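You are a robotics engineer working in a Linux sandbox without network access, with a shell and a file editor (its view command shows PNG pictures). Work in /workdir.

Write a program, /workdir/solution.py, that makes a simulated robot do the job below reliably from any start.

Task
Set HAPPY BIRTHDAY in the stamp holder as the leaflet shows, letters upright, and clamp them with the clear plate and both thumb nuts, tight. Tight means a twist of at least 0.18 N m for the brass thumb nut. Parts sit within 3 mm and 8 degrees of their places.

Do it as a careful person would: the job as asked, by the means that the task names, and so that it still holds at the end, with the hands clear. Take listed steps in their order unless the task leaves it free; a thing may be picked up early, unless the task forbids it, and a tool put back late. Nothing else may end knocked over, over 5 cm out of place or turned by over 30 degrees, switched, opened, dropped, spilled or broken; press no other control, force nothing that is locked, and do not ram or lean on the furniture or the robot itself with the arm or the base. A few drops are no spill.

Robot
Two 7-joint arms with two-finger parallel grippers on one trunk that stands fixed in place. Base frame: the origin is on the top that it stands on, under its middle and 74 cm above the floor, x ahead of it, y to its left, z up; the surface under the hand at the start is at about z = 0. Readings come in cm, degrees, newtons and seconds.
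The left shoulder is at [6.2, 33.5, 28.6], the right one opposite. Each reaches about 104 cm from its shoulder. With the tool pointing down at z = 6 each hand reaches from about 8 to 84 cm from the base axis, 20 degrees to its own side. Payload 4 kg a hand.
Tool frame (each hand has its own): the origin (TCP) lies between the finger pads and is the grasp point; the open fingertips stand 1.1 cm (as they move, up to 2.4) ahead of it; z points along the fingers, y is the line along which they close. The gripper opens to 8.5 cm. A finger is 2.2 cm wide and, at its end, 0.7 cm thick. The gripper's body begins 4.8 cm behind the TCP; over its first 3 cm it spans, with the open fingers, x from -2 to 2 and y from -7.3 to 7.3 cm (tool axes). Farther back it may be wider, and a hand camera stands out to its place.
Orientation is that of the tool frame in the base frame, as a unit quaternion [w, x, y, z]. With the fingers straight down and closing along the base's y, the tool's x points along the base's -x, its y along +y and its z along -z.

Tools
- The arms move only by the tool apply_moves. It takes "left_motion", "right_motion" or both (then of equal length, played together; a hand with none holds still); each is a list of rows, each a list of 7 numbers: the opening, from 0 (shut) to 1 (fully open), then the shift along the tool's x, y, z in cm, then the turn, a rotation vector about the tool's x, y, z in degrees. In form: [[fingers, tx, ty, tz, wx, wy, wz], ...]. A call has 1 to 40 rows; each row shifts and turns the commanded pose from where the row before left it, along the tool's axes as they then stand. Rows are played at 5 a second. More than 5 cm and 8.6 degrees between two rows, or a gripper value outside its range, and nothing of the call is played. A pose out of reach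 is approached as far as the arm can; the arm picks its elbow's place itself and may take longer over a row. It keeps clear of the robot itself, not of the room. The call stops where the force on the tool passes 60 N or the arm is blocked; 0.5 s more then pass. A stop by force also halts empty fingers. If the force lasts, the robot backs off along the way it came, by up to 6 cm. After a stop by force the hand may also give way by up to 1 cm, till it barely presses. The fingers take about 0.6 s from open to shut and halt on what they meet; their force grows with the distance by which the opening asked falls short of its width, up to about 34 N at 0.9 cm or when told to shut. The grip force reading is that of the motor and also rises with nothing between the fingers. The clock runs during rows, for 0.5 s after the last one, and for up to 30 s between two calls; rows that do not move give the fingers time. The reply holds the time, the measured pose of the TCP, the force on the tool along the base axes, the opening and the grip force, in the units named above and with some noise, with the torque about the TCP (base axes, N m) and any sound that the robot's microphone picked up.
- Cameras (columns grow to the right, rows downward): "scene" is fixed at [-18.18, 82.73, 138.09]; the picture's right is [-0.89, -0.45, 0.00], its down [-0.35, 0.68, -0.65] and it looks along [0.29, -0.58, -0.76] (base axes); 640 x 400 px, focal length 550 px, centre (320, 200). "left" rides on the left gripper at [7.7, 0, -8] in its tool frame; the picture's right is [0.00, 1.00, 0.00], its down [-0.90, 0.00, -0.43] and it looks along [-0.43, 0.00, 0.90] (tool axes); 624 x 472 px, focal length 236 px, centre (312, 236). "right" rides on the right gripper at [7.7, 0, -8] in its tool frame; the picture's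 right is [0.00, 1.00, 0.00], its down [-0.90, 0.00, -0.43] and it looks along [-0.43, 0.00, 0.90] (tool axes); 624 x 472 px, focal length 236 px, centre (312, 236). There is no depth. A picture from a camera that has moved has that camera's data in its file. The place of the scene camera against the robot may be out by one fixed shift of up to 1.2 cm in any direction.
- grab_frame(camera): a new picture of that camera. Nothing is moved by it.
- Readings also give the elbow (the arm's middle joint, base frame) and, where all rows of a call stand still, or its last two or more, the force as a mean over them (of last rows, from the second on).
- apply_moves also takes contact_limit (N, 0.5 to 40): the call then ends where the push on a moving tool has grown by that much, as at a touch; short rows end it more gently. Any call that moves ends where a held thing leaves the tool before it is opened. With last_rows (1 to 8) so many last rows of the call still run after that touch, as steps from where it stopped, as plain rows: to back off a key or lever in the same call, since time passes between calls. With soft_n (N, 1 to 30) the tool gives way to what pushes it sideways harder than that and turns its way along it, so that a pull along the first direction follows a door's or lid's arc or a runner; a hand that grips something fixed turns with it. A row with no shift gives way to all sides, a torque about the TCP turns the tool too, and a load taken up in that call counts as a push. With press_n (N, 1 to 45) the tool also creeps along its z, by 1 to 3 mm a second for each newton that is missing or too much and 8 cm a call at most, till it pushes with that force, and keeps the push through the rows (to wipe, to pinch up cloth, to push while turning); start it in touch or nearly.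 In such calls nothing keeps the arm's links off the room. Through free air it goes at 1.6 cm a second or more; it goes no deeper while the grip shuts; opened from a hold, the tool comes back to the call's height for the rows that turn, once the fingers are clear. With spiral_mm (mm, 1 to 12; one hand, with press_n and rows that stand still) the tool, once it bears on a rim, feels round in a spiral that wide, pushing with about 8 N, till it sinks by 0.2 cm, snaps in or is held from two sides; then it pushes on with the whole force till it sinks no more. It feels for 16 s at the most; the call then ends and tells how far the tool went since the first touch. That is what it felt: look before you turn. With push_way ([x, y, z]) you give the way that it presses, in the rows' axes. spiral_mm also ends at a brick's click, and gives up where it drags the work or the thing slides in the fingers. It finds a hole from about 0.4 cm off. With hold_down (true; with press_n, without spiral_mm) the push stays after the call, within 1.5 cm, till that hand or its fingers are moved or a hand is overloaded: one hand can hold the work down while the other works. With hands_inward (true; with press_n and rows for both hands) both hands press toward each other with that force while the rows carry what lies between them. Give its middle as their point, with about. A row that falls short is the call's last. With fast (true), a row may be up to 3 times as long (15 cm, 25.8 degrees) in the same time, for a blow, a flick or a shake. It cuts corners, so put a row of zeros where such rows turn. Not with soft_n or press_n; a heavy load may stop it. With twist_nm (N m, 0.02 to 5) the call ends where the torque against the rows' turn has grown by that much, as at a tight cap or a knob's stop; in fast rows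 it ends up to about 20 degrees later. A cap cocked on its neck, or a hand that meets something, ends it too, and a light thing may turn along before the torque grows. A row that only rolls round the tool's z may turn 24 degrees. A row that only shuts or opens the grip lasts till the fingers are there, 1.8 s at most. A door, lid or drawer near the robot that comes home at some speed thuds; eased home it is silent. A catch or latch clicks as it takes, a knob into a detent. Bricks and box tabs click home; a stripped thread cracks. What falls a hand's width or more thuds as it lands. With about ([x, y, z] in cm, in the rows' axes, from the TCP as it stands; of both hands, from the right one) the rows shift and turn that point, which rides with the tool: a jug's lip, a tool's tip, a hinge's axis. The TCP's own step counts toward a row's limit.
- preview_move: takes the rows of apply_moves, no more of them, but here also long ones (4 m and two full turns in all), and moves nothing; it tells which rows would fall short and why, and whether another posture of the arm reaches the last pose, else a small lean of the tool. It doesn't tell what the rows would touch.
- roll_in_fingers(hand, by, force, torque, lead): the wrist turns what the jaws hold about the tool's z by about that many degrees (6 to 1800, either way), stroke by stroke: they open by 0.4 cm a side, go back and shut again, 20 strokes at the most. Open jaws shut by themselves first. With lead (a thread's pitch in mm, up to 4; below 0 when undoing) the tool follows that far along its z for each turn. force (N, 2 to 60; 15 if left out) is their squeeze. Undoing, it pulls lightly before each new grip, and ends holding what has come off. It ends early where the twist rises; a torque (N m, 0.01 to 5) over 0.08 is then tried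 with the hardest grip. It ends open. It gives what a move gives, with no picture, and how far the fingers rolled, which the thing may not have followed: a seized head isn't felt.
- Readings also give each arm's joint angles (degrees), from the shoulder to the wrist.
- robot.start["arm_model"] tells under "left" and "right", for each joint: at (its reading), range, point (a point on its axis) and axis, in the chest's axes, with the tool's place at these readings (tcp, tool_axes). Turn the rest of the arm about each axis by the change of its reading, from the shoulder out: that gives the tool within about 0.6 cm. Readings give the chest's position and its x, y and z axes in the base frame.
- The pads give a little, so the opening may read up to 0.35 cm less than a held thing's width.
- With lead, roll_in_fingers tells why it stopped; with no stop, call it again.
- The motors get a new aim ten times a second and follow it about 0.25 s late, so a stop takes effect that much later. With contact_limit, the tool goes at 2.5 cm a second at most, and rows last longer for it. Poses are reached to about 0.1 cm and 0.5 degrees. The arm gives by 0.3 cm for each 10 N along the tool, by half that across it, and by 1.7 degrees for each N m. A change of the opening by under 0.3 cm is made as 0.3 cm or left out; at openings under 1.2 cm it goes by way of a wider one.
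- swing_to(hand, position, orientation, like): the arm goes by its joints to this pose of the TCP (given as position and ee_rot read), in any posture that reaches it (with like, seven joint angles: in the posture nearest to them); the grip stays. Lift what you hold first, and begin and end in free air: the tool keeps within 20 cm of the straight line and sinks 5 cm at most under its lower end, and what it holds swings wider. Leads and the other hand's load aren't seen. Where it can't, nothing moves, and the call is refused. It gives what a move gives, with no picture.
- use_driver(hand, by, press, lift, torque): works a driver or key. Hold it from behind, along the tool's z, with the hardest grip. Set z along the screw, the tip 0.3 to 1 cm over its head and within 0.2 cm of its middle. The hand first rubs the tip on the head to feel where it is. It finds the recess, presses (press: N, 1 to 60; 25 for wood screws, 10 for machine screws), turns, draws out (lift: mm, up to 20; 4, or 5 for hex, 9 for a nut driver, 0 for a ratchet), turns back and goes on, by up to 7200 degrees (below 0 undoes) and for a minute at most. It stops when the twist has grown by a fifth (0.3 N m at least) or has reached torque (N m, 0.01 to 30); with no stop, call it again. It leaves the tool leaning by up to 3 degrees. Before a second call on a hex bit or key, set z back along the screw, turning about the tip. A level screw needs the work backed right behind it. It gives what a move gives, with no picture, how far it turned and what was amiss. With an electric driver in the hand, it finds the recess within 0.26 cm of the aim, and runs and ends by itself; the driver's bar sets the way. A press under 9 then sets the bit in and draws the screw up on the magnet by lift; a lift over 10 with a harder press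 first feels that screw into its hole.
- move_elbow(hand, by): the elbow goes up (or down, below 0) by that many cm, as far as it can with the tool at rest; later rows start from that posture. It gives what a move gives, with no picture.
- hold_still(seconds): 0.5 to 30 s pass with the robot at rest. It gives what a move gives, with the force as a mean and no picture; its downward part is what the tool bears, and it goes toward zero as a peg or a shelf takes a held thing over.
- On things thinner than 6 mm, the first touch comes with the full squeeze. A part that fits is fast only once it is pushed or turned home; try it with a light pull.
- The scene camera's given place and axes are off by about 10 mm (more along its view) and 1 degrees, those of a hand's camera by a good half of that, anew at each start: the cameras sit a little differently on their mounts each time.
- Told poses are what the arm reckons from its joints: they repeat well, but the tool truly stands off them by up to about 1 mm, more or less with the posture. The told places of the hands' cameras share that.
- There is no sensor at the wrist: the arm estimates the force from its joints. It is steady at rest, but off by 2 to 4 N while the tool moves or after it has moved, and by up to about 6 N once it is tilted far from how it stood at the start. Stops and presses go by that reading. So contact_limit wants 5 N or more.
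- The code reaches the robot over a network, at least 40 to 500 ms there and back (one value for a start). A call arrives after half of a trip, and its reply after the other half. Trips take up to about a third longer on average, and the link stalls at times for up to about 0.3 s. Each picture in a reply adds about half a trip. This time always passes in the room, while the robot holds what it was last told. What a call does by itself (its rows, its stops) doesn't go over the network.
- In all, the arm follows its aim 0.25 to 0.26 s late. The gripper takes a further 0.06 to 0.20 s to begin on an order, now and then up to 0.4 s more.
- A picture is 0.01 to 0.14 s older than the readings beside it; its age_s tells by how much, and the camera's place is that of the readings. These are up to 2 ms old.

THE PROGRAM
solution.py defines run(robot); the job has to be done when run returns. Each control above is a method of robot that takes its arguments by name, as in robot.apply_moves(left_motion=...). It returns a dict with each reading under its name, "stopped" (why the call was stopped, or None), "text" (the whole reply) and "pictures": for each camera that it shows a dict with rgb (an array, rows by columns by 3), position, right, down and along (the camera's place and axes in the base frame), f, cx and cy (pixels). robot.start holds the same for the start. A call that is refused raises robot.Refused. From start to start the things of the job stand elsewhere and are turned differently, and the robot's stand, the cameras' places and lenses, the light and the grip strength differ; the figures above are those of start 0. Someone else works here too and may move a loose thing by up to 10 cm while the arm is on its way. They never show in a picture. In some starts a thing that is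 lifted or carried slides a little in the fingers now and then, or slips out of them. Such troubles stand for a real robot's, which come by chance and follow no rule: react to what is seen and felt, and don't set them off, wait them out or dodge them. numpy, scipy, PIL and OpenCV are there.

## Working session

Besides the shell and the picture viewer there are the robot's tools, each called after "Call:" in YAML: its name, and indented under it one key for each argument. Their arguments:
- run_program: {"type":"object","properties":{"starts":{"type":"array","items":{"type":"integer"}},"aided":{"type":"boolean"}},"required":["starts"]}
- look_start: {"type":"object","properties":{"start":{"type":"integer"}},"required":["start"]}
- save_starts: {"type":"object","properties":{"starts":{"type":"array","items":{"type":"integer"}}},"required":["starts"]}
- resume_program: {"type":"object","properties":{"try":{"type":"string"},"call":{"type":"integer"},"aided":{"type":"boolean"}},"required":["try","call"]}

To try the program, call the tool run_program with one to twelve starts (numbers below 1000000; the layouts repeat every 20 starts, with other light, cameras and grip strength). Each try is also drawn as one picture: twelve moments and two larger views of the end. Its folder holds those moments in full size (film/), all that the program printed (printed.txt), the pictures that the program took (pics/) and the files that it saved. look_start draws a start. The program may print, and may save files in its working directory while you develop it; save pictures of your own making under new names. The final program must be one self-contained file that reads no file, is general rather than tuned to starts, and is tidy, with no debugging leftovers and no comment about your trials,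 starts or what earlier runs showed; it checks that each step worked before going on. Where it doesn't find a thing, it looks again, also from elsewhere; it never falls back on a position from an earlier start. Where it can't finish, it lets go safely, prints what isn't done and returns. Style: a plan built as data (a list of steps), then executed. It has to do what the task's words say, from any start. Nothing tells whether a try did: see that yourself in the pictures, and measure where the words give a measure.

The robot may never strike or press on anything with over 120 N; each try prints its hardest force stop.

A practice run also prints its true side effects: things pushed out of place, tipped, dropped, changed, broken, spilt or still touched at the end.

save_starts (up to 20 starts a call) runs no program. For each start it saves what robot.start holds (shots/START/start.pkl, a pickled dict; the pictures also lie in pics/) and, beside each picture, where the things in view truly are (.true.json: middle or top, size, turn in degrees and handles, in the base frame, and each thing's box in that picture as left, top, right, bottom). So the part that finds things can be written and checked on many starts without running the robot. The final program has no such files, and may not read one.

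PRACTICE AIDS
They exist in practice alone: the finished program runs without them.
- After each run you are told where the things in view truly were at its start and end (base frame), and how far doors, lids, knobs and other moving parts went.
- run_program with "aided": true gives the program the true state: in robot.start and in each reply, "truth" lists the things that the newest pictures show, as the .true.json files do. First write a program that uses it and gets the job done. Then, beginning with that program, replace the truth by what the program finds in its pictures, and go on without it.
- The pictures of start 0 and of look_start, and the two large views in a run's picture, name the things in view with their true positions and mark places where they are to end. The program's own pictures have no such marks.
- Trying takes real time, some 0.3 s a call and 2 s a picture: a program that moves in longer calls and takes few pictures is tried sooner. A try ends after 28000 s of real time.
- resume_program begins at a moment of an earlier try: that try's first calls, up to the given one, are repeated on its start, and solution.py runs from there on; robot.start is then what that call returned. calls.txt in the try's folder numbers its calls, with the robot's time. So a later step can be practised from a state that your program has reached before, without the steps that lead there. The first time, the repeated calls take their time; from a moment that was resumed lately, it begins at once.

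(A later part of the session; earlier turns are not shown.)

```bash
cd /workdir && cat src/g_job.py src/f_plan.py
```

```text
# ---------------------------------------------------------------- the job

STROKE = 200.0                                     # how far the wrist turns a nut with one grip


class Job:
    """The steps of the job. Each raises Trouble when it did not work out, and may then be tried again."""

    def __init__(self, robot):
        self.arms = Arms(robot)
        self.bench = self.planner = None
        self.holder = {}           # the holder as each arm reckons it
        self.load = None           # the way of the thing that is in a hand
        self.parked = set()
        self.turns = {STUD_Y: 0.0, -STUD_Y: 0.0}          # how far the nut on each stud has been turned

    # ---- moving about

    def travel(self, hand, goal, gap=None, without=None):
        self.park(OTHER[hand])
        self.parked.discard(hand)
        path = self.planner.route(hand, self.arms.aim[hand], goal, without)
        self.arms.go(hand, *path, goal, gap=gap, **({} if self.load else BRISK))

    def park(self, hand):
        if hand not in self.parked:
            rest = Aim(self.bench.holder.out([17, SIDE[hand] * 38, 13]), -SIDE[hand] * 70)
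            self.arms.go(hand, *self.planner.route(hand, self.arms.aim[hand], rest), **BRISK)
            if self.arms.elbow(hand, self.arms.joints(hand))[1] > 15:
                self.arms.raise_elbow(hand)
            self.parked.add(hand)

    def carried(self, view):
        return Thing(self.load.thing.name, view.tool @ self.load.held).boxes if self.load else []

    def look(self, hand):
        view = self.arms.look(hand)
        return view, self.bench.notice(view)

    def look_from(self, hand, aim):
        """A picture from a pose, or None if the arm can't go there."""
        if self.planner.effort(hand, aim) == np.inf or room(aim, FULL_GAP, self.bench.obstacles()) < 0.5:
            return None
        self.park(OTHER[hand])
        if not self.arms.can_follow(hand, self.planner.route(hand, self.arms.aim[hand], aim)):
            return None
        self.travel(hand, aim, gap=FULL_GAP)
        return self.look(hand)[0]

    # ---- finding things

    def find_holder(self):
        arms = self.arms
        arms.raise_elbow("right")
        arms.go("right", Aim(np.array([40.0, -32.0, 21.0]), 70.0), **BRISK)
        for place, yaw in (((35, 2, 26), -150), ((35, 12, 28), -90), ((30, -4, 30), -130)):
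            aim = Aim(np.array(place, float), yaw)
            arms.go("left", aim, aim, **BRISK)
            holder, score = spot_holder(arms.look("left"), (28, 0, HOLDER_TOP), (14, 20), np.arange(-40, 41, 4.0))
            if score > 0.5:
                self.bench = Bench(holder)
                self.planner = Planner(arms, self.bench)
                arms.elbow_bound = holder.p[1] - ELBOW_WIDTH
                return
        raise Trouble("the holder is not in sight")

    def calibrate(self, hand):
        """Look at the holder from all round, to learn how the camera truly sits on the hand."""
        arms, holder, side = self.arms, self.bench.holder, SIDE[hand]
        outward, views = azimuth(holder.p - arms.shoulder[hand]), []
        self.park(OTHER[hand])
        for twist, lean, height, back in ((-80, 0, 12, 3), (-40, 0, 9.5, 0), (-30, 18, 14, -2), (30, -22, 11, 3),
                                          (90, 0, 11, 3)):
            aims = [Aim(holder.p + height * UP - back * turn("z", outward + side * twist)[:, 0],
                        outward + side * twist, tilt) for tilt in (lean, -lean, 0)]
            aim = next((aim for aim in aims if arms.strain(hand, aim) < 0.6), None)
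            if aim is not None and arms.can_follow(hand, [aim]):
                self.travel(hand, aim, gap=FULL_GAP)
                views.append(arms.look(hand))
        arms.mount[hand], self.holder[hand] = calibrate(views, holder)
        self.bench.holder = self.holder[hand]

    def survey(self, hand, x=12.0, ys=(4, 13, 22, 31, 40), twist=-90.0):
        """Look over one half of the board."""
        views = []
        for y in ys:
            p = self.bench.holder.out([x, SIDE[hand] * y, 13.0])
            outward = azimuth(p - self.arms.shoulder[hand])
            view = self.look_from(hand, Aim(p, outward + np.clip(SIDE[hand] * twist - outward, -95, 95)))
            if view is not None:
                views.append(view)
                if not any(thing.name == PLATE for thing in self.bench.things):
                    self.bench.notice_plate(view)
        self.bench.notice_fallen(views)

    def find(self, name):
        """The loose things of a name. If none is known, look again from elsewhere, and stand up fallen pegs."""
        rounds = [(12.0, (2, 12, 22, 32, 41), -90.0), (18.0, (44, 33, 22, 11, 0), 90.0), (2.0, (0, 11, 22, 33, 44), 0.0)]
        searches = [(hand, *stops) for stops in rounds for hand in sorted(HANDS, key=lambda h: h in self.parked)]
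        for _ in range(len(searches) + 8):
            if self.bench.named(name):
                return self.bench.named(name)
            if name in GLYPHS and self.bench.named(FALLEN):
                self.stand_up(self.bench.named(FALLEN)[-1])
            elif searches:
                self.survey(*searches.pop(0))
        raise Trouble(f"no {name} is in sight")

    def inspect(self, place):
        """Look at a place from near and from several sides. Gives the fallen peg that lies there, or None."""
        hand = min(HANDS, key=lambda hand: np.linalg.norm(place - self.arms.shoulder[hand]))
        outward, views = azimuth(place - self.arms.shoulder[hand]), []
        yaws = outward + SIDE[hand] * np.array([-80, 0, 80])
        for yaw in yaws if abs(yaws[0] - self.arms.aim[hand].yaw) < 80 else yaws[::-1]:
            ahead, left = turn("z", yaw)[:, :2].T
            for forth, aside in ((0, 0), (-4, 0), (0, 5), (0, -5), (-4, 5), (-4, -5), (-8, 0), (-12, 0), (0, 9), (0, -9)):
                view = self.look_from(hand, Aim(place + forth * ahead + aside * left, yaw).at_height(12.0))
                if view is not None:
                    views.append(view)
                    break

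        def near():
            return [peg for peg in self.bench.named(FALLEN) if np.linalg.norm(middle_of(peg.frame) - place) < 3]

        self.bench.forget(near())
        self.bench.notice_fallen(views)
        return next(iter(near()), None)

    # ---- carrying

    def hover(self, aim):
        return aim.raised(3.4 + 0.07 * max(aim.lean, 0))

    def holding(self):
        return self.load is not None and abs(self.arms.gap(self.load.hand) - self.load.width) < 0.3

    def take(self, way):
        """Go to a thing, make sure that it is still there, grip it and lift it."""
        arms, hand, thing, planner = self.arms, way.hand, way.thing, self.planner
        self.park(OTHER[hand])
        there = planner.route(hand, arms.aim[hand], self.hover(way.pick), thing)
        onward = planner.route(hand, way.pick, way.place, thing)
        planner.shunned += [(hand, way.pick), (hand, way.place)]
        if not arms.can_follow(hand, [*there, way.pick, *onward]):
            raise Trouble("the arm can't follow the planned path")
        self.travel(hand, self.hover(way.pick), gap=way.gap, without=thing)
        del planner.shunned[-1]
        if not self.still_there(thing, *self.look(hand)):
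            self.bench.forget([thing])
            raise Trouble(f"the {thing.name} is no longer where it was seen")
        aim = Aim.of(thing.frame @ way.held.inverse(), way.pick.yaw)
        if aim.differs(way.pick, 0.7, 8) or room(aim, way.gap, self.bench.obstacles(thing)) < 0:
            raise Trouble(f"the {thing.name} or its neighbours have been moved")
        if not arms.move(hand, aim.at_height(arms.aim[hand].p[2]), aim, stride=1.0, contact_limit=9):
            raise Trouble(f"the fingers met something on the way down to the {thing.name}")
        offset = arms.tool(hand).into(aim.p) * (1, 0, 1)
        self.bench.forget([thing])
        if abs(arms.grip(hand, 0.0) - way.width) > 0.3:
            arms.grip(hand, way.gap)
            arms.go(hand, self.hover(aim), stride=1.5)
            self.look(hand)
            raise Trouble(f"the fingers did not close on the {thing.name}")
        self.load = replace(way, held=way.held.shifted(offset))
        arms.go(hand, aim.raised(2.0), stride=1.0, contact_limit=20)
        del planner.shunned[-1]

    def still_there(self, thing, view, shown):
        if thing.name == FALLEN:
            share, area = Shadow(view, self.bench, middle_of(thing.frame)).agreement(thing.frame)
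            return share > 0.4 or area < 1.0
        if thing.name == PLATE:
            thing.frame, share = fit_plate(view, thing.frame, (0.3, 0.3, 0.1, 0.2, 0.001, 2), (6, 4, 2, 1.5),
                                           self.bench.standing(thing))
            return share > 0.6
        return thing in shown

    def bring(self, goal, height):
        """Carry the load to some height over its goal, and see there how it sits in the fingers."""
        way = self.load
        self.travel(way.hand, self.aim_at(goal).raised(height))
        view = self.arms.look(way.hand)
        if not self.holding():
            raise Trouble(f"the {way.thing.name} has slipped out of the fingers")
        self.load = replace(way, held=refit_held(view, way))
        self.bench.notice(view, self.carried(view))
        return view

    def aim_at(self, goal):
        return Aim.of(goal @ self.load.held.inverse(), self.load.place.yaw)

    def lower(self, aim, slowly):
        """Go down to a pose, slowly over the last stretch, until the load bears. Gives the height that is left."""
        hand = self.load.hand
        heights = np.linspace(slowly, -0.35, round((slowly + 0.35) / 0.25) + 1)
        self.arms.move(hand, aim.at_height(self.arms.aim[hand].p[2]), *map(aim.raised, heights),
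                       stride=0.8, contact_limit=7)
        if not self.holding():
            raise Trouble(f"the {self.load.thing.name} has slipped out of the fingers")
        return self.arms.tool(hand).p[2] - aim.p[2]

    def seat(self, goal, depth):
        """Lower the load into or onto its place, feeling for the way if it catches. Tells whether it is home."""
        hand, aim, slack = self.load.hand, self.aim_at(goal), min(depth / 2, 0.6)
        if room(aim, self.load.width, self.bench.obstacles()) < -0.1:
            return False
        for yaw in (0.0, 0.6):
            if self.lower(replace(aim, yaw=aim.yaw + yaw), depth + 0.25) > slack:
                self.arms.feel(hand)
            if self.arms.tool(hand).p[2] - aim.p[2] < slack:
                return True
            self.arms.go(hand, self.arms.aim[hand].at_height(aim.p[2] + depth + 1.2), stride=1.0)
        return False

    def release(self):
        """Open the fingers and draw them up."""
        way, self.load = self.load, None
        self.arms.grip(way.hand, way.gap)
        aim = self.arms.aim[way.hand]
        self.arms.go(way.hand, aim.raised(1.0), aim.raised(2.0), self.hover(aim), self.hover(aim), stride=2.0)

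    def put_down(self):
        """Put the load down at its goal on the open board, and look how it stands."""
        way = self.load
        self.bring(way.goal, 3.0)
        aim = self.aim_at(way.goal)
        if room(aim, way.gap, self.bench.obstacles()) < -0.3 or self.lower(aim, 0.75) > 1.0:
            raise Trouble(f"there is no room to put the {way.thing.name} down")
        self.release()
        if way.goal.tilt > 45 or way.thing.name == PLATE:
            self.bench.loose.append(Thing(way.thing.name, way.goal))
        elif not any(np.linalg.norm(thing.frame.p - way.goal.p) < 1.5 for thing in self.look(way.hand)[1]):
            self.inspect(middle_of(way.goal))

    def way_aside(self, thing):
        """A way to a free spot that turns a peg so that it can be taken by its front and back."""
        return self.planner.upright(self.planner.picks(thing), (0, 25, -25, 50, -50))

    def make_room(self, thing):
        """When no grasp will do: move the nearest peg that stands in the way, and report the trouble."""
        def distance(peg):
            return np.linalg.norm(peg.frame.p - thing.boxes[0].frame.p)

        pegs = [peg for peg in self.bench.loose if peg is not thing and peg.name in TEXT and distance(peg) < 9]
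        way = next(filter(None, map(self.way_aside, sorted(pegs, key=distance))), None)
        if way is not None:
            self.take(way)
            self.put_down()
        raise Trouble(f"there was no room to grasp the {thing.name}")

    def set_aside(self, thing):
        self.take(self.way_aside(thing) or self.make_room(thing))
        self.put_down()

    def stand_up(self, peg):
        """One move toward standing a fallen peg up: if it leans or is hemmed in, it is first laid down in the open."""
        peg = self.inspect(middle_of(peg.frame))
        if peg is not None:
            picks = self.planner.picks(peg)
            way = self.planner.upright(picks, most=2.6) if abs(peg.frame.tilt - 90) < 0.1 else None
            self.take(way or self.planner.laid_down(picks) or self.make_room(peg))
            self.put_down()

    def clear_holder(self):
        """Take away what has fallen onto the holder."""
        for thing in [thing for thing in self.bench.loose if thing.name != PLATE and self.bench.on_holder(thing)]:
            (self.stand_up if thing.name == FALLEN else self.set_aside)(thing)

    def recover(self):
        """After trouble: get the hands clear, and put down what is still held or look where it has fallen."""
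        arms, way = self.arms, self.load
        for hand in HANDS:
            if arms.aim[hand].p[2] < TRAVEL_HEIGHT - 5:
                arms.go(hand, arms.aim[hand].at_height(TRAVEL_HEIGHT - 3), stride=1.5)
        if self.holding():
            back = replace(way, goal=way.pick.frame @ way.held, place=way.pick)
            picks = [replace(way, pick=arms.aim[way.hand].at_height(TRAVEL_HEIGHT), cost=0.0)]
            way.thing.frame = picks[0].pick.frame @ way.held
            if way.thing.name == PLATE:
                self.load = back
            else:
                plan = self.planner.laid_down if way.goal.tilt > 45 else self.planner.upright
                self.load = plan(picks) or back
            self.put_down()
        elif way is not None:
            self.load = None
            self.inspect(arms.aim[way.hand].at_height(self.bench.board + 1).p)

    # ---- the letters

    def in_holder(self, hand, x, y, z, yaw=0.0):
        return self.holder[hand] @ level([x, y, z], yaw)

    def follow_holder(self, view):
        """Measure the holder anew, since it has a little play and the arm's errors vary with its posture."""
        others = [box for thing in self.bench.things for box in thing.boxes] + self.carried(view)
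        holder = refit_holder(view, self.holder[view.hand], others)
        if holder is not None:
            self.bench.holder = self.holder[view.hand] = holder

    def seated(self, hand, slot, yaw=0.0):
< truncated lines 303-386 >
...older(hand, 0, 0, PEG_SIZE[2] - SLOT_DEPTH + PLATE_SIZE[2], yaw)

    def lay_plate(self):
        if PLATE in self.bench.placed:
            return
        plates = self.find(PLATE)
        way = self.best_way(plates, [self.plate_home("left", yaw) for yaw in (0, 180)]) or self.make_room(plates[0])
        self.take(way)
        yaw = 180.0 * (abs(wrap(way.goal.yaw - self.bench.holder.yaw)) > 90)
        self.bring(way.thing.frame, 3.0)
        self.follow_holder(self.bring(self.plate_home(way.hand, yaw), 3.2))
        goal = self.plate_home(way.hand, yaw)
        if not self.seat(goal, STUD_HEIGHT - PEG_SIZE[2] + SLOT_DEPTH):
            raise Trouble("the plate does not go over the studs")
        self.bench.placed[PLATE] = Thing(PLATE, goal)
        self.release()
        if not shows_handle(self.arms.look(way.hand), goal):
            del self.bench.placed[PLATE]
            raise Trouble("the plate does not lie on the pegs")

    def on_stud(self, hand, stud, bottom, yaw=0.0):
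        return self.in_holder(hand, 0, stud, bottom + NUT_HEIGHT, yaw)

    def start_nut(self, stud):
        """Put a nut over a stud, down to where the thread takes."""
        bottom, nuts = STUD_HEIGHT - NUT_SLIP, self.find(NUT)
        goals = [self.on_stud("left", stud, bottom, yaw) for yaw in range(0, 360, 30)]
        way = self.best_way(nuts, goals) or self.make_room(nuts[0])
        self.take(way)
        yaw = way.goal.yaw - self.bench.holder.yaw
        self.follow_holder(self.bring(self.on_stud(way.hand, stud, bottom, yaw), 2.5))
        goal = self.on_stud(way.hand, stud, bottom, yaw)
        if not self.seat(goal, NUT_SLIP):
            raise Trouble("the nut does not go over the stud")
        self.bench.placed[stud], self.turns[stud] = Thing(NUT, goal), 0.0
        self.release()

    def see_nut(self, hand, stud):
        """Check in a picture that the nut on a stud is as far down as its count of turns says."""
        view = self.arms.look(hand)
        self.follow_holder(view)
        fits = [fit_nut(view, self.on_stud(hand, stud, bottom), (0.05, 0.05, 0.5), bore=False)
                for bottom in np.arange(STUD_HEIGHT - 1.8, STUD_HEIGHT + 0.1, 0.3)]
        frame, share = max(fits, key=lambda fit: fit[1])
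        turns = (self.on_stud(hand, stud, STUD_HEIGHT - NUT_SLIP).p[2] - frame.p[2]) / THREAD_LEAD
        if share < 0.5 and self.turns[stud] < 1:
            del self.bench.placed[stud]
            raise Trouble("there is no nut on the stud")
        if share > 0.5 and turns < self.turns[stud] - 2.5:
            self.turns[stud] = max(turns, 0.0)
            raise Trouble("the nut has not followed the fingers")

    def reach_nut(self, stud):
        """Bring a hand's open fingers round the nut on a stud. Gives the hand and the yaw at which strokes begin."""
        arms, place = self.arms, self.bench.placed[stud].frame.p
        hand = min(HANDS, key=lambda hand: abs(np.linalg.norm(place - arms.shoulder[hand]) - 45))
        over = Aim(place, azimuth(place - arms.shoulder[hand]) + STROKE / 2).at_height(TRAVEL_HEIGHT - 1)
        self.travel(hand, over, gap=NUT_GAP)
        self.see_nut(hand, stud)
        nut = self.on_stud(hand, stud, STUD_HEIGHT - NUT_SLIP - THREAD_LEAD * self.turns[stud])
        aim = replace(over, p=nut.p + (fingertip(NUT_FLATS) - 1.25) * UP)
        arms.go(hand, aim.at_height(over.p[2]), aim, stride=0.8, contact_limit=9)
        return hand, aim.yaw

    def leave_nut(self, hand, stud):
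        self.arms.go(hand, self.arms.aim[hand].at_height(TRAVEL_HEIGHT - 1), stride=1.5)
        self.see_nut(hand, stud)

    def run_nut_down(self, stud):
        """Turn a nut lightly until it touches the plate."""
        if stud not in self.bench.placed:
            self.start_nut(stud)
        (hand, yaw), arms, stopped = self.reach_nut(stud), self.arms, False
        while not stopped and self.turns[stud] < NUT_TURNS - 0.05:
            arms.go(hand, Aim(arms.aim[hand].p, yaw), **BRISK)
            angle, stopped = arms.screw(hand, min(STROKE, 360 * (NUT_TURNS - self.turns[stud])))
            self.turns[stud] += max(angle, 5.0) / 360
        self.leave_nut(hand, stud)
        if self.turns[stud] < NUT_TURNS - 1.5:
            raise Trouble("the nut sticks high over the plate")

    def tighten_nut(self, stud):
        """Turn a nut with the hardest grip until it stands, and check the twist that it bears."""
        if self.turns[stud] < NUT_TURNS - 1.5:
            self.run_nut_down(stud)
        (hand, yaw), arms = self.reach_nut(stud), self.arms
        for _ in range(4):
            arms.go(hand, Aim(arms.aim[hand].p, yaw), **BRISK)
            twist = arms.wring(hand, STROKE)
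            if twist >= TIGHT:
                return self.leave_nut(hand, stud)
        raise Trouble("the nut does not get tight")

    def withdraw(self):
        for hand in HANDS:
            self.park(hand)


# ---------------------------------------------------------------- the plan

@dataclass(frozen=True)
class Step:
    title: str
    action: object
    arguments: tuple = ()
    tries: int = 8


PLAN = [
    Step("find the holder", Job.find_holder, tries=2),
    *[step for hand in HANDS for step in (
        Step(f"set the {hand} camera right", Job.calibrate, (hand,), tries=3),
        Step(f"look over the {hand} half of the board", Job.survey, (hand,), tries=3))],
    *[Step(f"set letter {k + 1}, {slot.letter}", Job.set_letter, (slot,)) for k, slot in enumerate(SLOTS)],
    Step("check the text", Job.check_letters),
    Step("lay the plate over the studs", Job.lay_plate),
    # The studs stand beyond the pegs, so tightening one nut alone would lever the plate off the other stud.
    *[Step(f"run the {side} nut down onto the plate", Job.run_nut_down, (SIDE[side] * STUD_Y,)) for side in SIDE],
    *[Step(f"{verb} the {side} nut", Job.tighten_nut, (SIDE[side] * STUD_Y,), tries=4)
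      for verb in ("tighten", "re-tighten") for side in SIDE],
    Step("take the hands clear", Job.withdraw, tries=2)]


def attempt(robot, title, action, *arguments):
    try:
        action(*arguments)
    except (Trouble, robot.Refused) as trouble:
        print(f"{title}: {trouble}")
        return False
    return True


def run(robot):
    job = Job(robot)
    for number, step in enumerate(PLAN):
        for _ in range(step.tries):
            if attempt(robot, step.title, step.action, job, *step.arguments):
                break
            any(attempt(robot, "getting clear", job.recover) for _ in range(3))
        else:
            if job.bench is not None:
                attempt(robot, "taking the hands clear", job.withdraw)
            print("Not done:", "; ".join(later.title for later in PLAN[number:]))
            return
    print("HAPPY BIRTHDAY is set and clamped.")


# ---------------------------------------------------------------- choosing grasps and routes

TRAVEL_HEIGHT, MOST_STRAIN, MOST_TILT, LEAST_ROOM = 14.0, 0.85, 61.0, 0.08


@dataclass(frozen=True, eq=False)
class Way:
    """How a thing is to be carried: the hand, its hold, and its poses at both ends."""
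    thing: Thing
    hand: str
    held: Frame
    width: float
    gap: float
    pick: Aim
    cost: float
    goal: Frame = None
    place: Aim = None


def holds(thing):
    """The ways to pinch a thing, in its own frame: the line along which the fingers close, the point between
    the pads, its width there, how much wider they open, the hand's leans and the pads' sideways shifts."""
    x, y, z = np.eye(3)
    if thing.name == PLATE:
        return [(x, (HANDLE_SIZE[2] - 1.4) * z, HANDLE_SIZE[0], 1.6, (0,), (0,))]
    if thing.name == NUT:
        return [(turn("z", a)[0], -0.5 * z, NUT_FLATS, 1.3, (0, -10, 10, -20, 20), (0,)) for a in range(0, 180, 30)]
    if thing.name != FALLEN:
        return [(line, -0.9 * z, PEG_SIZE[0], play, (0, -10, 10, -20, 20), (0, 0.25, -0.25, 0.5, -0.5))
                for line in (x, y) for play in (1.1, 0.6)]
    leans = (0, -15, 15, -30, 30, 35, -40, -47, -60)
    return ([(line, -depth * z, PEG_SIZE[0], play, leans, (0,))
             for line in (x, y) for depth in (1.5, 0.8, 2.3) for play in (1.1, 0.6)]
            + [(z, -PEG_SIZE[2] / 2 * z, PEG_SIZE[2], play, leans[:5], (0, 0.4, -0.4, 0.75, -0.75))
               for play in (1.3, 0.7)])


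def room(aim, gap, boxes):
    """The least distance between the hand and the boxes, up to 1 cm."""
    points, wanted = hand_points(round(gap, 1))
    points, least = aim.frame.out(points), 1.0
    for box in boxes:
        if box.distance(aim.p) < 14 or box.top > 12 or abs(aim.lean) > 25:
            low = points[:, 2] < box.top + 1.5
            least = min(least, np.min(box.distance(points[low]) - wanted[low], initial=1.0))
    return least


def tightness(way, aim, boxes):
    """What the want of room costs at one end of a way, with the fingers open and with them shut."""
    cost = 0.0
    for gap, wanted in ((way.gap, 0.42), (way.width, 0.55)):
        least = room(aim, gap, boxes)
        if least < LEAST_ROOM:
            return np.inf
        cost += 1.5 * max(wanted - least, 0)
    return cost


class Planner:
    def __init__(self, arms, bench):
        self.arms, self.bench, self.shunned = arms, bench, []

    def effort(self, hand, aim):
        """What a pose costs the arm; infinite where it is out of bounds."""
        strain, beyond = self.arms.strain(hand, aim), -SIDE[hand] * self.bench.holder.into(aim.p)[1]
        if strain > MOST_STRAIN or beyond > 18:
            return np.inf
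        failures = sum(hand == other and not aim.differs(failed, 1.8, 8) for other, failed in self.shunned)
        return strain + 0.004 * abs(aim.lean) + 0.01 * max(beyond, 0) + 0.7 * failures

    def picks(self, thing):
        ways = []
        for line, point, width, play, leans, shifts in holds(thing):
            line, point = thing.frame.R @ line, thing.frame.out(point)
            if abs(line[2]) > 0.75:
                continue
            down, floor = unit(line * line[2] - UP), self.bench.floor(point, slots=False)
            for sign, lean, shift, lift in itertools.product((1, -1), leans, shifts, (0, 0.35)):
                R = np.column_stack([np.cross(sign * line, down), sign * line, down]) @ turn("y", -lean)
                tool = Frame(point, R).nudged(np.r_[shift, 0, 0.85 - fingertip(width), 0, 0, 0])
                tips = tool.out([(s * 1.1, 0, fingertip(width)) for s in (1, -1)])
                tool = tool.shifted((max(0.0, floor + 0.25 - tips[:, 2].min()) + lift) * UP)
                for hand in HANDS if thing.name == FALLEN or not lift else ():
                    aim = self.arms.aim_for(hand, tool)
                    cost = self.effort(hand, aim) + 0.1 * abs(shift) + 0.6 * lift + 0.3 * (play < 1) + 0.3 * (width > 3)
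                    if cost < np.inf:
                        ways.append(Way(thing, hand, tool.inverse() @ thing.frame, width, width + play, aim, cost))
        return ways

    def best(self, picks, goals, known=None):
        """The cheapest way from one of the picks to one of the goal frames that leaves the hand room, or None."""
        options, known = [], {} if known is None else known
        for way, goal in itertools.product(picks, goals):
            if goal.R[2] @ way.held.R[2] < -np.cos(np.radians(MOST_TILT)):
                place = self.arms.aim_for(way.hand, goal @ way.held.inverse())
                cost = way.cost + self.effort(way.hand, place) + abs(place.yaw - way.pick.yaw) / 2000
                if cost < np.inf and abs(place.roll) < 15:
                    options.append((cost, way, goal, place))
        chosen, boxes = None, self.bench.obstacles(picks[0].thing) if picks else []
        for cost, way, goal, place in sorted(options, key=lambda option: option[0]):
            if chosen and cost >= chosen.cost:
                break
            if way not in known:
                known[way] = tightness(way, way.pick, boxes)
            cost += known[way]
            if cost < (chosen.cost if chosen else np.inf):
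                cost += tightness(way, place, boxes)
            if cost < (chosen.cost if chosen else np.inf):
                chosen = replace(way, cost=cost, goal=goal, place=place)
        return chosen

    def aside(self, picks, poses, most=np.inf):
        """A way to one of the free spots; poses(spot) gives groups of frames that the thing may take there."""
        thing, known = picks[0].thing, {}

        def merit(entry):
            spot, clear = entry
            ease = min(self.effort(hand, self.arms.aim_for(hand, Aim(spot + 5 * UP, -90 * SIDE[hand]).frame))
                       for hand in HANDS)
            return ease - 0.2 * min(clear, 5) + 0.01 * np.linalg.norm(spot - thing.frame.p)

        for spot, _ in sorted(self.bench.free_spots(thing), key=merit)[:14]:
            for goals in poses(spot):
                way = self.best(picks, goals, known)
                if way and way.cost < most:
                    return way
        return None

    def upright(self, picks, yaws=range(0, 360, 30), most=np.inf):
        """A way to stand a thing on a free spot, or None."""
        def poses(spot):
            yield [level(spot + picks[0].thing.size[2] * UP, self.bench.holder.yaw + yaw) for yaw in yaws]

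        return self.aside(picks, poses, most) if picks else None

    def laid_down(self, picks):
        """A way to lay a fallen peg where it can be taken at a slant and stood up, or None."""
        def poses(spot):
            peg = picks[0].thing
            for heading in self.bench.holder.yaw + np.array([90, -90, 135, -135, 45, -45, 180, 0]):
                frames = [lying(spot + PEG_SIZE[0] / 2 * UP, heading, 0, roll) for roll in range(0, 360, 90)]
                before, peg.frame = peg.frame, frames[0]
                after = self.best(self.picks(peg), [level(spot + PEG_SIZE[2] * UP, a) for a in range(0, 360, 45)])
                peg.frame = before
                if after is not None and after.cost < 2.1:
                    yield frames

        return self.aside(picks, poses) if picks else None

    def route(self, hand, start, goal, without=None):
        """A path that rises, crosses over all that stands on the board, and comes down to the goal."""
        tall = [box for box in self.bench.obstacles(without) if box.top > 12]
        up, over = (aim.at_height(max(aim.p[2], TRAVEL_HEIGHT)) for aim in (start, goal))
        detour = [Aim(self.bench.holder.out([12, np.clip(self.bench.holder.into(aim.p)[1], -38, 38), 0]), aim.yaw)
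                  .at_height(max(aim.p[2], TRAVEL_HEIGHT + 3)) for aim in (up, over)]
        allowed = max(MOST_STRAIN, self.arms.strain(hand, start), self.arms.strain(hand, up)) + 0.1
        direct = all(self.arms.strain(hand, aim) < allowed and room(aim, 4.0, tall) > 0.5
                     for aim in steps_along([up, over], 4.0, 15.0))
        return [up] * (2 if up.p[2] > start.p[2] + 0.5 else 0) + ([] if direct else detour) + [over, over, goal]
```

```bash
cd /workdir && sed -n 296,392p src/g_job.py; cat src/e_arm.py
```

```text
        """Measure the holder anew, since it has a little play and the arm's errors vary with its posture."""
        others = [box for thing in self.bench.things for box in thing.boxes] + self.carried(view)
        holder = refit_holder(view, self.holder[view.hand], others)
        if holder is not None:
            self.bench.holder = self.holder[view.hand] = holder

    def seated(self, hand, slot, yaw=0.0):
        return self.in_holder(hand, slot.x, slot.y, PEG_SIZE[2] - SLOT_DEPTH, yaw)

    def best_way(self, things, goals):
        ways = [self.planner.best(self.planner.picks(thing), goals) for thing in things]
        return min(filter(None, ways), key=lambda way: way.cost, default=None)

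    def way_to_slot(self, slot):
        """A way for a peg into its slot. A peg that stands awkwardly is first moved to where it doesn't."""
        goals = [self.seated("left", slot, yaw) for yaw in ((0, 180) if slot.letter == "I" else (0,))]
        for most in (1.8, 3.0, np.inf):
            pegs = self.find(slot.letter)
            way = self.best_way(pegs, goals)
            if way is not None and way.cost < most:
                return way
            self.set_aside(pegs[0])
        raise Trouble(f"no grasp brings the {slot.letter} into its slot")

    def set_letter(self, slot):
        if slot not in self.bench.placed:
            self.clear_holder()
            way = self.way_to_slot(slot)
            self.take(way)
            yaw = 180.0 * (abs(wrap(way.goal.yaw - self.bench.holder.yaw)) > 90)
            self.follow_holder(self.bring(self.seated(way.hand, slot, yaw), 4.6))
            goal = self.seated(way.hand, slot, yaw)
            if not self.seat(goal, SLOT_DEPTH - RUBBER_SIZE[2]):
                raise Trouble(f"the {slot.letter} does not go into its slot")
            self.bench.placed[slot] = Thing(slot.letter, goal)
            self.release()
            if not self.letter_faults(way.hand, [slot]):
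                return
        self.mend_letter(slot)

    def letter_faults(self, hand, slots):
        """What a new picture shows to be wrong in each of some slots: "missing", "wrong" or "proud"."""
        view, faults = self.arms.look(hand), {}
        self.follow_holder(view)
        for slot in slots:
            home = self.seated(hand, slot)
            readings = [read_label(view, home.shifted(height * UP)) for height in (0, 0.5, 1.0)]
            letter, frame, misfit = min(readings, key=lambda reading: reading[2])
            turned = abs(wrap(frame.yaw - home.yaw))
            if misfit > 0.45:
                faults[slot] = "missing"
            elif letter != slot.letter or (min(turned, 180 - turned) if letter in "HI" else turned) > 8:
                faults[slot] = "wrong"
            elif np.linalg.norm(view.hit(view.project(frame.p), home.p[2]) - home.p) > 0.19:
                faults[slot] = "proud"
        return faults

    def mend_letter(self, slot):
        """Look into a slot from near. A peg that stands proud is pressed home, a wrong one is taken out."""
        arms, hand = self.arms, HANDS[int(slot.y < 0)]
        home = self.seated(hand, slot)
        over = Aim(home.p + 5.0 * UP, self.bench.holder.yaw - 90 * SIDE[hand])
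        self.travel(hand, over, gap=FULL_GAP / 2)
        faults = self.letter_faults(hand, [slot])
        if faults.get(slot) == "proud":
            arms.grip(hand, 0.0)
            arms.move(hand, over.at_height(home.p[2] + fingertip(0.0) - 0.4), stride=0.25, contact_limit=12)
            arms.go(hand, over, stride=2.0)
            arms.grip(hand, FULL_GAP / 2)
            faults = self.letter_faults(hand, [slot])
        if faults:
            del self.bench.placed[slot]
            self.inspect(home.p - PEG_SIZE[2] / 2 * UP)
            raise Trouble(f"the peg in the slot for {slot.letter} was {faults[slot]}")

    def check_letters(self):
        """Read the whole text once more, and mend what has been disturbed."""
        for slot in SLOTS:
            if slot not in self.bench.placed:
                self.set_letter(slot)
        self.clear_holder()
        for hand in sorted(HANDS, key=lambda hand: hand in self.parked):
            over = Aim(self.bench.holder.out([0, 1.5 * SIDE[hand], 8.0]), self.bench.holder.yaw - 90 * SIDE[hand])
            self.travel(hand, over, gap=FULL_GAP)
            for slot in self.letter_faults(hand, [slot for slot in SLOTS if HANDS[int(slot.y < 0)] == hand]):
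                self.mend_letter(slot)

    # ---- the plate and the nuts

    def plate_home(self, hand, yaw=0.0):
        return self.in_holder(hand, 0, 0, PEG_SIZE[2] - SLOT_DEPTH + PLATE_SIZE[2], yaw)

    def lay_plate(self):
        if PLATE in self.bench.placed:
            return
        plates = self.find(PLATE)
        way = self.best_way(plates, [self.plate_home("left", yaw) for yaw in (0, 180)]) or self.make_room(plates[0])


# ---------------------------------------------------------------- the arms

JOINT_STEP = 10.5                                  # up to this much a row, the arm turns its joints as little as it can
BRISK = dict(stride=8.0, swing=15.0, fast=True)


class Arms:
    """Both arms: where they are told to be, and the calls that move them."""

    def __init__(self, robot):
        self.robot, self.reply = robot, robot.start
        self.model = {hand: {key: np.array(value) for key, value in robot.start["arm_model"][hand].items()}
                      for hand in HANDS}
        self.chest = Frame(np.array(robot.start["chest position"], float))
        self.shoulder = {hand: self.chest.out(self.model[hand]["point"][1]) for hand in HANDS}
        self.sense = {hand: np.sign(self.model[hand]["axis"][[0, 6], 2]) for hand in HANDS}
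        self.elbow_bound = self.shoulder["right"][1] - 8.0          # the least y that an elbow may have
        self.opening = {hand: self.gap(hand) for hand in HANDS}
        self.mount = {hand: CAMERA_MOUNT for hand in HANDS}
        self.aim = {hand: self.here(hand) for hand in HANDS}

    # ---- readings

    def tool(self, hand):
        w, x, y, z = self.reply[hand + "_ee_rot"]
        return Frame(np.array(self.reply[hand + "_position"], float), Rotation.from_quat([x, y, z, w]).as_matrix())

    def joints(self, hand):
        return np.array(self.reply[hand + "_joint angles"], float)

    def gap(self, hand):
        return self.reply[hand + "_finger_gap"]

    def here(self, hand):
        """The measured pose; the last joint settles the yaw's number of whole turns."""
        tool = self.tool(hand)
        return Aim.of(tool, azimuth(self.reach(hand, tool)) + self.sense[hand][1] * self.joints(hand)[6])

    def look(self, hand):
        return View(hand, self.robot.grab_frame(camera=hand)["pictures"][hand], self.gap(hand), self.mount[hand])

    def note(self, hand, reply, goal=None):
        """Take in a reply, and tell whether the goal was reached. The commanded pose is
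        only known by reckoning, so it is drawn toward the measured one."""
        self.reply = reply
        here = self.aim[hand] = self.here(hand)
        if goal is None or reply["stopped"] or here.differs(goal, 0.7, 2.5):
            return False
        self.aim[hand] = goal.toward(here, np.clip(np.linalg.norm(here.p - goal.p) / 0.2, 0.3, 1.0))
        return True

    # ---- postures

    def reach(self, hand, tool):
        """From the shoulder to the wrist."""
        return tool.p - WRIST_TO_TCP * tool.R[:, 2] - self.shoulder[hand]

    def aim_for(self, hand, tool):
        """A tool frame as the aim that twists the wrist least."""
        return Aim.of(tool, azimuth(self.reach(hand, tool)) + 25 * SIDE[hand])

    def strain(self, hand, aim):
        """How near a pose brings the arm to its limits, with the elbow on top: 0 is at ease, 1 is at an end.
        A twist that would make the arm swing its elbow outward is allowed less."""
        tool = aim.frame
        reach = self.reach(hand, tool)
        length = np.linalg.norm(reach)
        if not 24.8 < length < 72.0:
            return 9.0
        along = (length ** 2 + UPPER_ARM ** 2 - FOREARM ** 2) / (2 * length)
        elbow = unit(reach) * along + unit(square_to(UP, reach)) * np.sqrt(UPPER_ARM ** 2 - along ** 2)
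        bend = angle_between(reach - elbow, tool.R[:, 2])
        plain = aim.yaw - azimuth(reach)
        twist = SIDE[hand] * (plain + wrap(azimuth(tool.R.T @ (reach - elbow)) - plain))
        elbow, wrist = self.shoulder[hand] + elbow, self.shoulder[hand] + reach
        links = np.array([elbow, (elbow + wrist) / 2, wrist, (wrist + tool.p) / 2])[:, None, :2]
        body = np.linalg.norm(links - [self.chest.p[:2], self.shoulder[OTHER[hand]][:2]], axis=2).min()
        slant = np.clip(-aim.lean - 20, 0, 20) / 20              # a hand that leans far back can't avoid much twist
        return max(0.0, (twist - 105 - 18 * slant) / 60, (-twist - 90 - 48 * slant) / 35,
                   (bend - 95) / 20, (30 - bend) / 22,
                   (29 - length) / 4.2, (length - 66) / 6, (self.elbow_bound + 6 - elbow[1]) / 6, (19 - body) / 5,
                   (8 - wrist[0]) / 8)

    def skeleton(self, hand, joints):
        """The tool's frame at some joint angles, and a point on each joint's axis and its direction."""
        model, moved, points, axes = self.model[hand], self.chest, [], []
        for point, axis, change in zip(model["point"], unit(model["axis"]), joints - model["at"]):
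            points.append(moved.out(point))
            axes.append(moved.R @ axis)
            R = spin(axis * change)
            moved = moved @ Frame(point - R @ point, R)
        return moved @ Frame(model["tcp"], model["tool_axes"].T), np.array(points), np.array(axes)

    def nearest_joints(self, hand, joints, goal):
        """The joint angles that bring the tool to a frame close by."""
        for _ in range(2):
            tool, points, axes = self.skeleton(hand, joints)
            miss = np.r_[(goal.p - tool.p) / 100, Rotation.from_matrix(goal.R @ tool.R.T).as_rotvec()]
            jacobian = np.vstack([np.cross(axes, tool.p - points).T / 100, axes.T])
            joints = joints + np.clip(np.degrees(np.linalg.lstsq(jacobian, miss, rcond=1e-3)[0]), -12, 12)
        return joints

    def elbow(self, hand, joints):
        """The elbow's place, and how far it has swung from the top about the line from shoulder to wrist."""
        _, shoulder, _, elbow, _, wrist, _ = self.skeleton(hand, joints)[1]
        return elbow, angle_between(square_to(elbow - shoulder, wrist - shoulder), square_to(UP, wrist - shoulder))

    def strays(self, hand, joints):
        """Whether a posture is one that raising the elbow should mend."""
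        place, swung = self.elbow(hand, joints)
        return (place[1] < self.elbow_bound or swung > 40 or abs(joints[2]) > 62
                or swung > 12 and (abs(joints[5]) > 108 or np.abs(joints[[0, 4, 6]]).max() > 150))

    def raise_elbow(self, hand):
        """Bring the elbow back on top. An arm that is bent over backward is swung round, if it is high up."""
        aim, joints = self.aim[hand], self.joints(hand)
        try:
            if joints[1] < 0 and abs(joints[2]) > 45 and aim.p[2] > 22:
                outward = azimuth(self.reach(hand, aim.frame))
                first, last = self.sense[hand] * (outward, aim.yaw - outward)
                self.note(hand, self.robot.swing_to(
                    hand=hand, position=self.reply[hand + "_position"], orientation=self.reply[hand + "_ee_rot"],
                    like=np.array([first, 15, 0, joints[3], 0, joints[5], last]).tolist()))
            elif self.elbow(hand, joints)[1] > 3 or abs(joints[2]) > 25:
                self.note(hand, self.robot.move_elbow(hand=hand, by=15), aim)
        except self.robot.Refused:
            pass

    # ---- moves

    def foresee(self, hand, path, stride, swing):
        """The poses of the rows that lead along a path, and the joint angles that the arm will have at each."""
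        aims, postures, joints = [], [], self.joints(hand)
        for start, end in zip([self.aim[hand], *path], path):
            track = [joints]
            shares = np.linspace(0, 1, 3 * step_count(start, end, stride, swing) + 1)
            for share in shares[1:]:
                joints = self.nearest_joints(hand, joints, start.toward(end, share).frame)
                track.append(joints)
            clock = np.r_[0, np.cumsum(np.maximum(np.abs(np.diff(track, axis=0)).max(1) / JOINT_STEP, 1 / 3))]
            for share in np.interp(np.linspace(0, clock[-1], int(np.ceil(clock[-1] - 1e-6)) + 1)[1:], clock, shares):
                aims.append(start.toward(end, share))
                postures.append(track[np.abs(shares - share).argmin()])
        return aims, postures

    def motion(self, hand, aims):
        """The rows from the commanded pose through the aims, as an argument for a call."""
        rows, opening = [], float(np.clip(self.opening[hand] / FULL_GAP, 0, 1))
        for before, after in zip([self.aim[hand], *aims], aims):
            step = before.frame.inverse() @ after.frame
            rows.append([opening, *step.p.tolist(), *Rotation.from_matrix(step.R).as_rotvec(degrees=True).tolist()])
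        return {hand + "_motion": rows}

    def can_follow(self, hand, path):
        try:
            reply = self.robot.preview_move(**self.motion(hand, list(steps_along([self.aim[hand], *path], 40, 60))))
        except self.robot.Refused:
            return False
        return "fall short" not in reply["text"]

    def move(self, hand, *path, gap=None, stride=4.8, swing=8.3, **options):
        """Follow a path, and raise the elbow wherever it would stray. Tells whether the hand got to the end."""
        self.opening[hand] = self.opening[hand] if gap is None else gap
        raised = False
        while path:
            aims, postures = self.foresee(hand, path, stride, swing)
            count = next((k for k, joints in enumerate(postures[:40]) if self.strays(hand, joints)), 40)
            if count < 40 and not raised:
                self.raise_elbow(hand)
                raised = True
                continue
            count = max(count, 3)
            elbows = [self.elbow(hand, joints)[0][1] for joints in [self.joints(hand), *postures[:count]]]
            if min(elbows) < min(elbows[0] - 0.5, self.elbow_bound - 1.5):
                raise Trouble(f"the {hand} elbow would come too near the wall")
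            reply = self.robot.apply_moves(**self.motion(hand, aims[:count]), **options)
            if not self.note(hand, reply, aims[:count][-1]):
                return False
            path, raised = aims[count:], False
        return True

    def go(self, hand, *path, **options):
        """Follow a path through free air."""
        if not self.move(hand, *path, **options):
            raise Trouble(f"the {hand} hand did not get where it was sent: {self.reply['stopped'] or 'it fell short'}")

    def grip(self, hand, gap):
        self.opening[hand] = gap
        self.reply = self.robot.apply_moves(**{hand + "_motion": [[gap / FULL_GAP, 0, 0, 0, 0, 0, 0]]})
        return self.gap(hand)

    def feel(self, hand):
        """Press straight down lightly and feel round in a small spiral for the way in."""
        rows = [[self.opening[hand] / FULL_GAP, 0, 0, 0, 0, 0, 0]] * 3
        down = (-self.tool(hand).R[2]).tolist()
        self.note(hand, self.robot.apply_moves(**{hand + "_motion": rows}, press_n=8, spiral_mm=3, push_way=down))

    def screw(self, hand, angle):
        """Turn the nut between the fingers down its thread. Gives the angle made, and whether the twist rose."""
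        self.note(hand, self.robot.roll_in_fingers(hand=hand, by=angle, lead=10 * THREAD_LEAD, torque=SNUG))
        self.opening[hand] = self.gap(hand)
        return self.reply["fingers rolled"], "rose to the torque" in self.reply["text"]

    def wring(self, hand, angle):
        """Turn the nut between the fingers with the hardest grip, and let go. When it stands, the pads ride over
        its corners and their gap swings. Gives the twist that it bore then, or 0 if it turned all the way."""
        start, twists = self.aim[hand], []
        gaps = [self.grip(hand, 0.0)]
        for turned in np.arange(8.0, angle, 8.0):
            self.go(hand, Aim(self.aim[hand].p, start.yaw - turned), stride=2.0, swing=5.0)
            gaps.append(self.gap(hand))
            twists.append(self.reply[hand + "_moment"][2])
            stands = np.abs(np.diff(gaps[-10:])).sum() > 0.6
            if stands:
                break
        self.grip(hand, NUT_GAP)
        return (max(twists[-9:]) - self.reply[hand + "_moment"][2]) * stands


def step_count(start, end, stride, swing):
    angle = np.hypot(end.yaw - start.yaw, end.lean - start.lean) + abs(end.roll - start.roll)
    return int(np.ceil(max(1, np.linalg.norm(end.p - start.p) / stride - 1e-6, angle / swing - 1e-6)))


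def steps_along(path, stride, swing):
    """Poses along a path, after its first one, no farther apart than a stride and a swing."""
    for start, end in zip(path, path[1:]):
        count = step_count(start, end, stride, swing)
        yield from (start.toward(end, (k + 1) / count) for k in range(count))
```

```bash
cd /workdir && ls runs | tail -20; cat runs/019_start3009/printed.txt | cut -c1-220 | head -60; cat lg.sh t_tr.py rl.py
```

```text
016_start2002
016_start2007
016_start2008
016_start2010
016_start2012
016_start2013
016_start2014
016_start2015
016_start2016
016_start2019
017_start2015
018_start2015
019_start3000
019_start3001
019_start3003
019_start3006
019_start3009
019_start3011
019_start3017
019_start3019
[278] run the right nut down onto the plate: the nut sticks high over the plate
[311] run the right nut down onto the plate: the nut sticks high over the plate
[318] run the right nut down onto the plate: the nut sticks high over the plate
[325] run the right nut down onto the plate: the nut sticks high over the plate
[332] run the right nut down onto the plate: the nut sticks high over the plate
[339] run the right nut down onto the plate: the nut sticks high over the plate
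[346] run the right nut down onto the plate: the nut sticks high over the plate
[353] run the right nut down onto the plate: the nut sticks high over the plate
Not done: run the right nut down onto the plate
#!/bin/bash
# lg.sh run from to [width]
awk -v a=$2 -v b=$3 '($1+0>=a && $1+0<=b){p=1} ($1+0>b){p=0} p' runs/$1/log.txt | grep -v " PIC " | sed -e 's/<set_letter//; s/<way_to_slot//; s/ fast=True//; s/contact_limit/cl/; s/; the commanded pose is now the measured one//; s/stopped in row/STOP/; s/ (right hand)//; s/ (left hand)//' | sed -e "s/head pan[^]]*] *|*//; s/hardest press.*far: [0-9]*//; s/the force on the tool changed.*got/touch/; s/look_from<//" | cut -c1-${4:-260}
from rl import *
d=sys.argv[1]; name=sys.argv[2]; last=None
for s in shots(d):
    T=[(t['centre'],t['yaw'],t['tilt']) for t in s.truth if name in t['name']]
    if T!=last and T: print(s.n,s.view.hand[0],s.who[:30],T)
    last=T or last
"""load the pictures of a run made with dev_proxy"""
import pickle,glob,sys,os,time,json,types
from PIL import Image
exec(''.join(open(f).read() for f in sorted(glob.glob('/workdir/src/*.py'))+['/workdir/dev_proxy.py']))
def save(ims,cols,f='/workdir/pics/tmp.png'):
    ims=[np.clip(i if i.ndim==3 else np.dstack([i]*3),0,255).astype(np.uint8) for i in ims]
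    h=max(i.shape[0] for i in ims);w=max(i.shape[1] for i in ims)
    W=np.zeros((h*((len(ims)+cols-1)//cols),w*cols,3),np.uint8)
    for k,i in enumerate(ims): W[(k//cols)*h:(k//cols)*h+i.shape[0],(k%cols)*w:(k%cols)*w+i.shape[1]]=i
    Image.fromarray(W).save(f)
def shots(d,who=None,ns=None):
    d='/workdir/runs/'+d; M=pickle.load(open(d+'/meta.pkl','rb'))['meta']
    files=[f for f in sorted(glob.glob(d+'/pics/*.png'),key=lambda f:int(os.path.basename(f).split('_')[0])) if not os.path.basename(f).startswith('000')][-len(M):]
    assert len(files)==len(M),(len(files),len(M))
    for m,f in zip(M,files):
        if (who and who not in m['who']) or (ns and m['n'] not in ns): continue
        j=json.load(open(f[:-3]+'json')); j['rgb']=np.array(Image.open(f).convert('RGB'))
        mount,load,bench,holder=loads(m['state'])
        yield types.SimpleNamespace(n=m['n'],who=m['who'],view=View(m['hand'],j,m['gap'],mount),load=load,bench=bench,holder=holder,truth=m['truth'],file=f,pic=j)
def crop(v,p,size=70,z=3):
    u=v.project(np.asarray(p)); im=cv2.resize(cv2.getRectSubPix(v.rgb,(size,size),tuple(map(float,u))),None,fx=z,fy=z,interpolation=cv2.INTER_CUBIC)
    return im,(lambda P:((v.project(P)-u+size/2)*z))
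def draw(im,to,boxes,col=(0,255,0)):
    for b in boxes:
        c=to(b.corners())
        for i in range(8):
            for k in (1,2,4):
                if not i&k: cv2.line(im,tuple(np.round(c[i]).astype(int).tolist()),tuple(np.round(c[i|k]).astype(int).tolist()),col,1)
```

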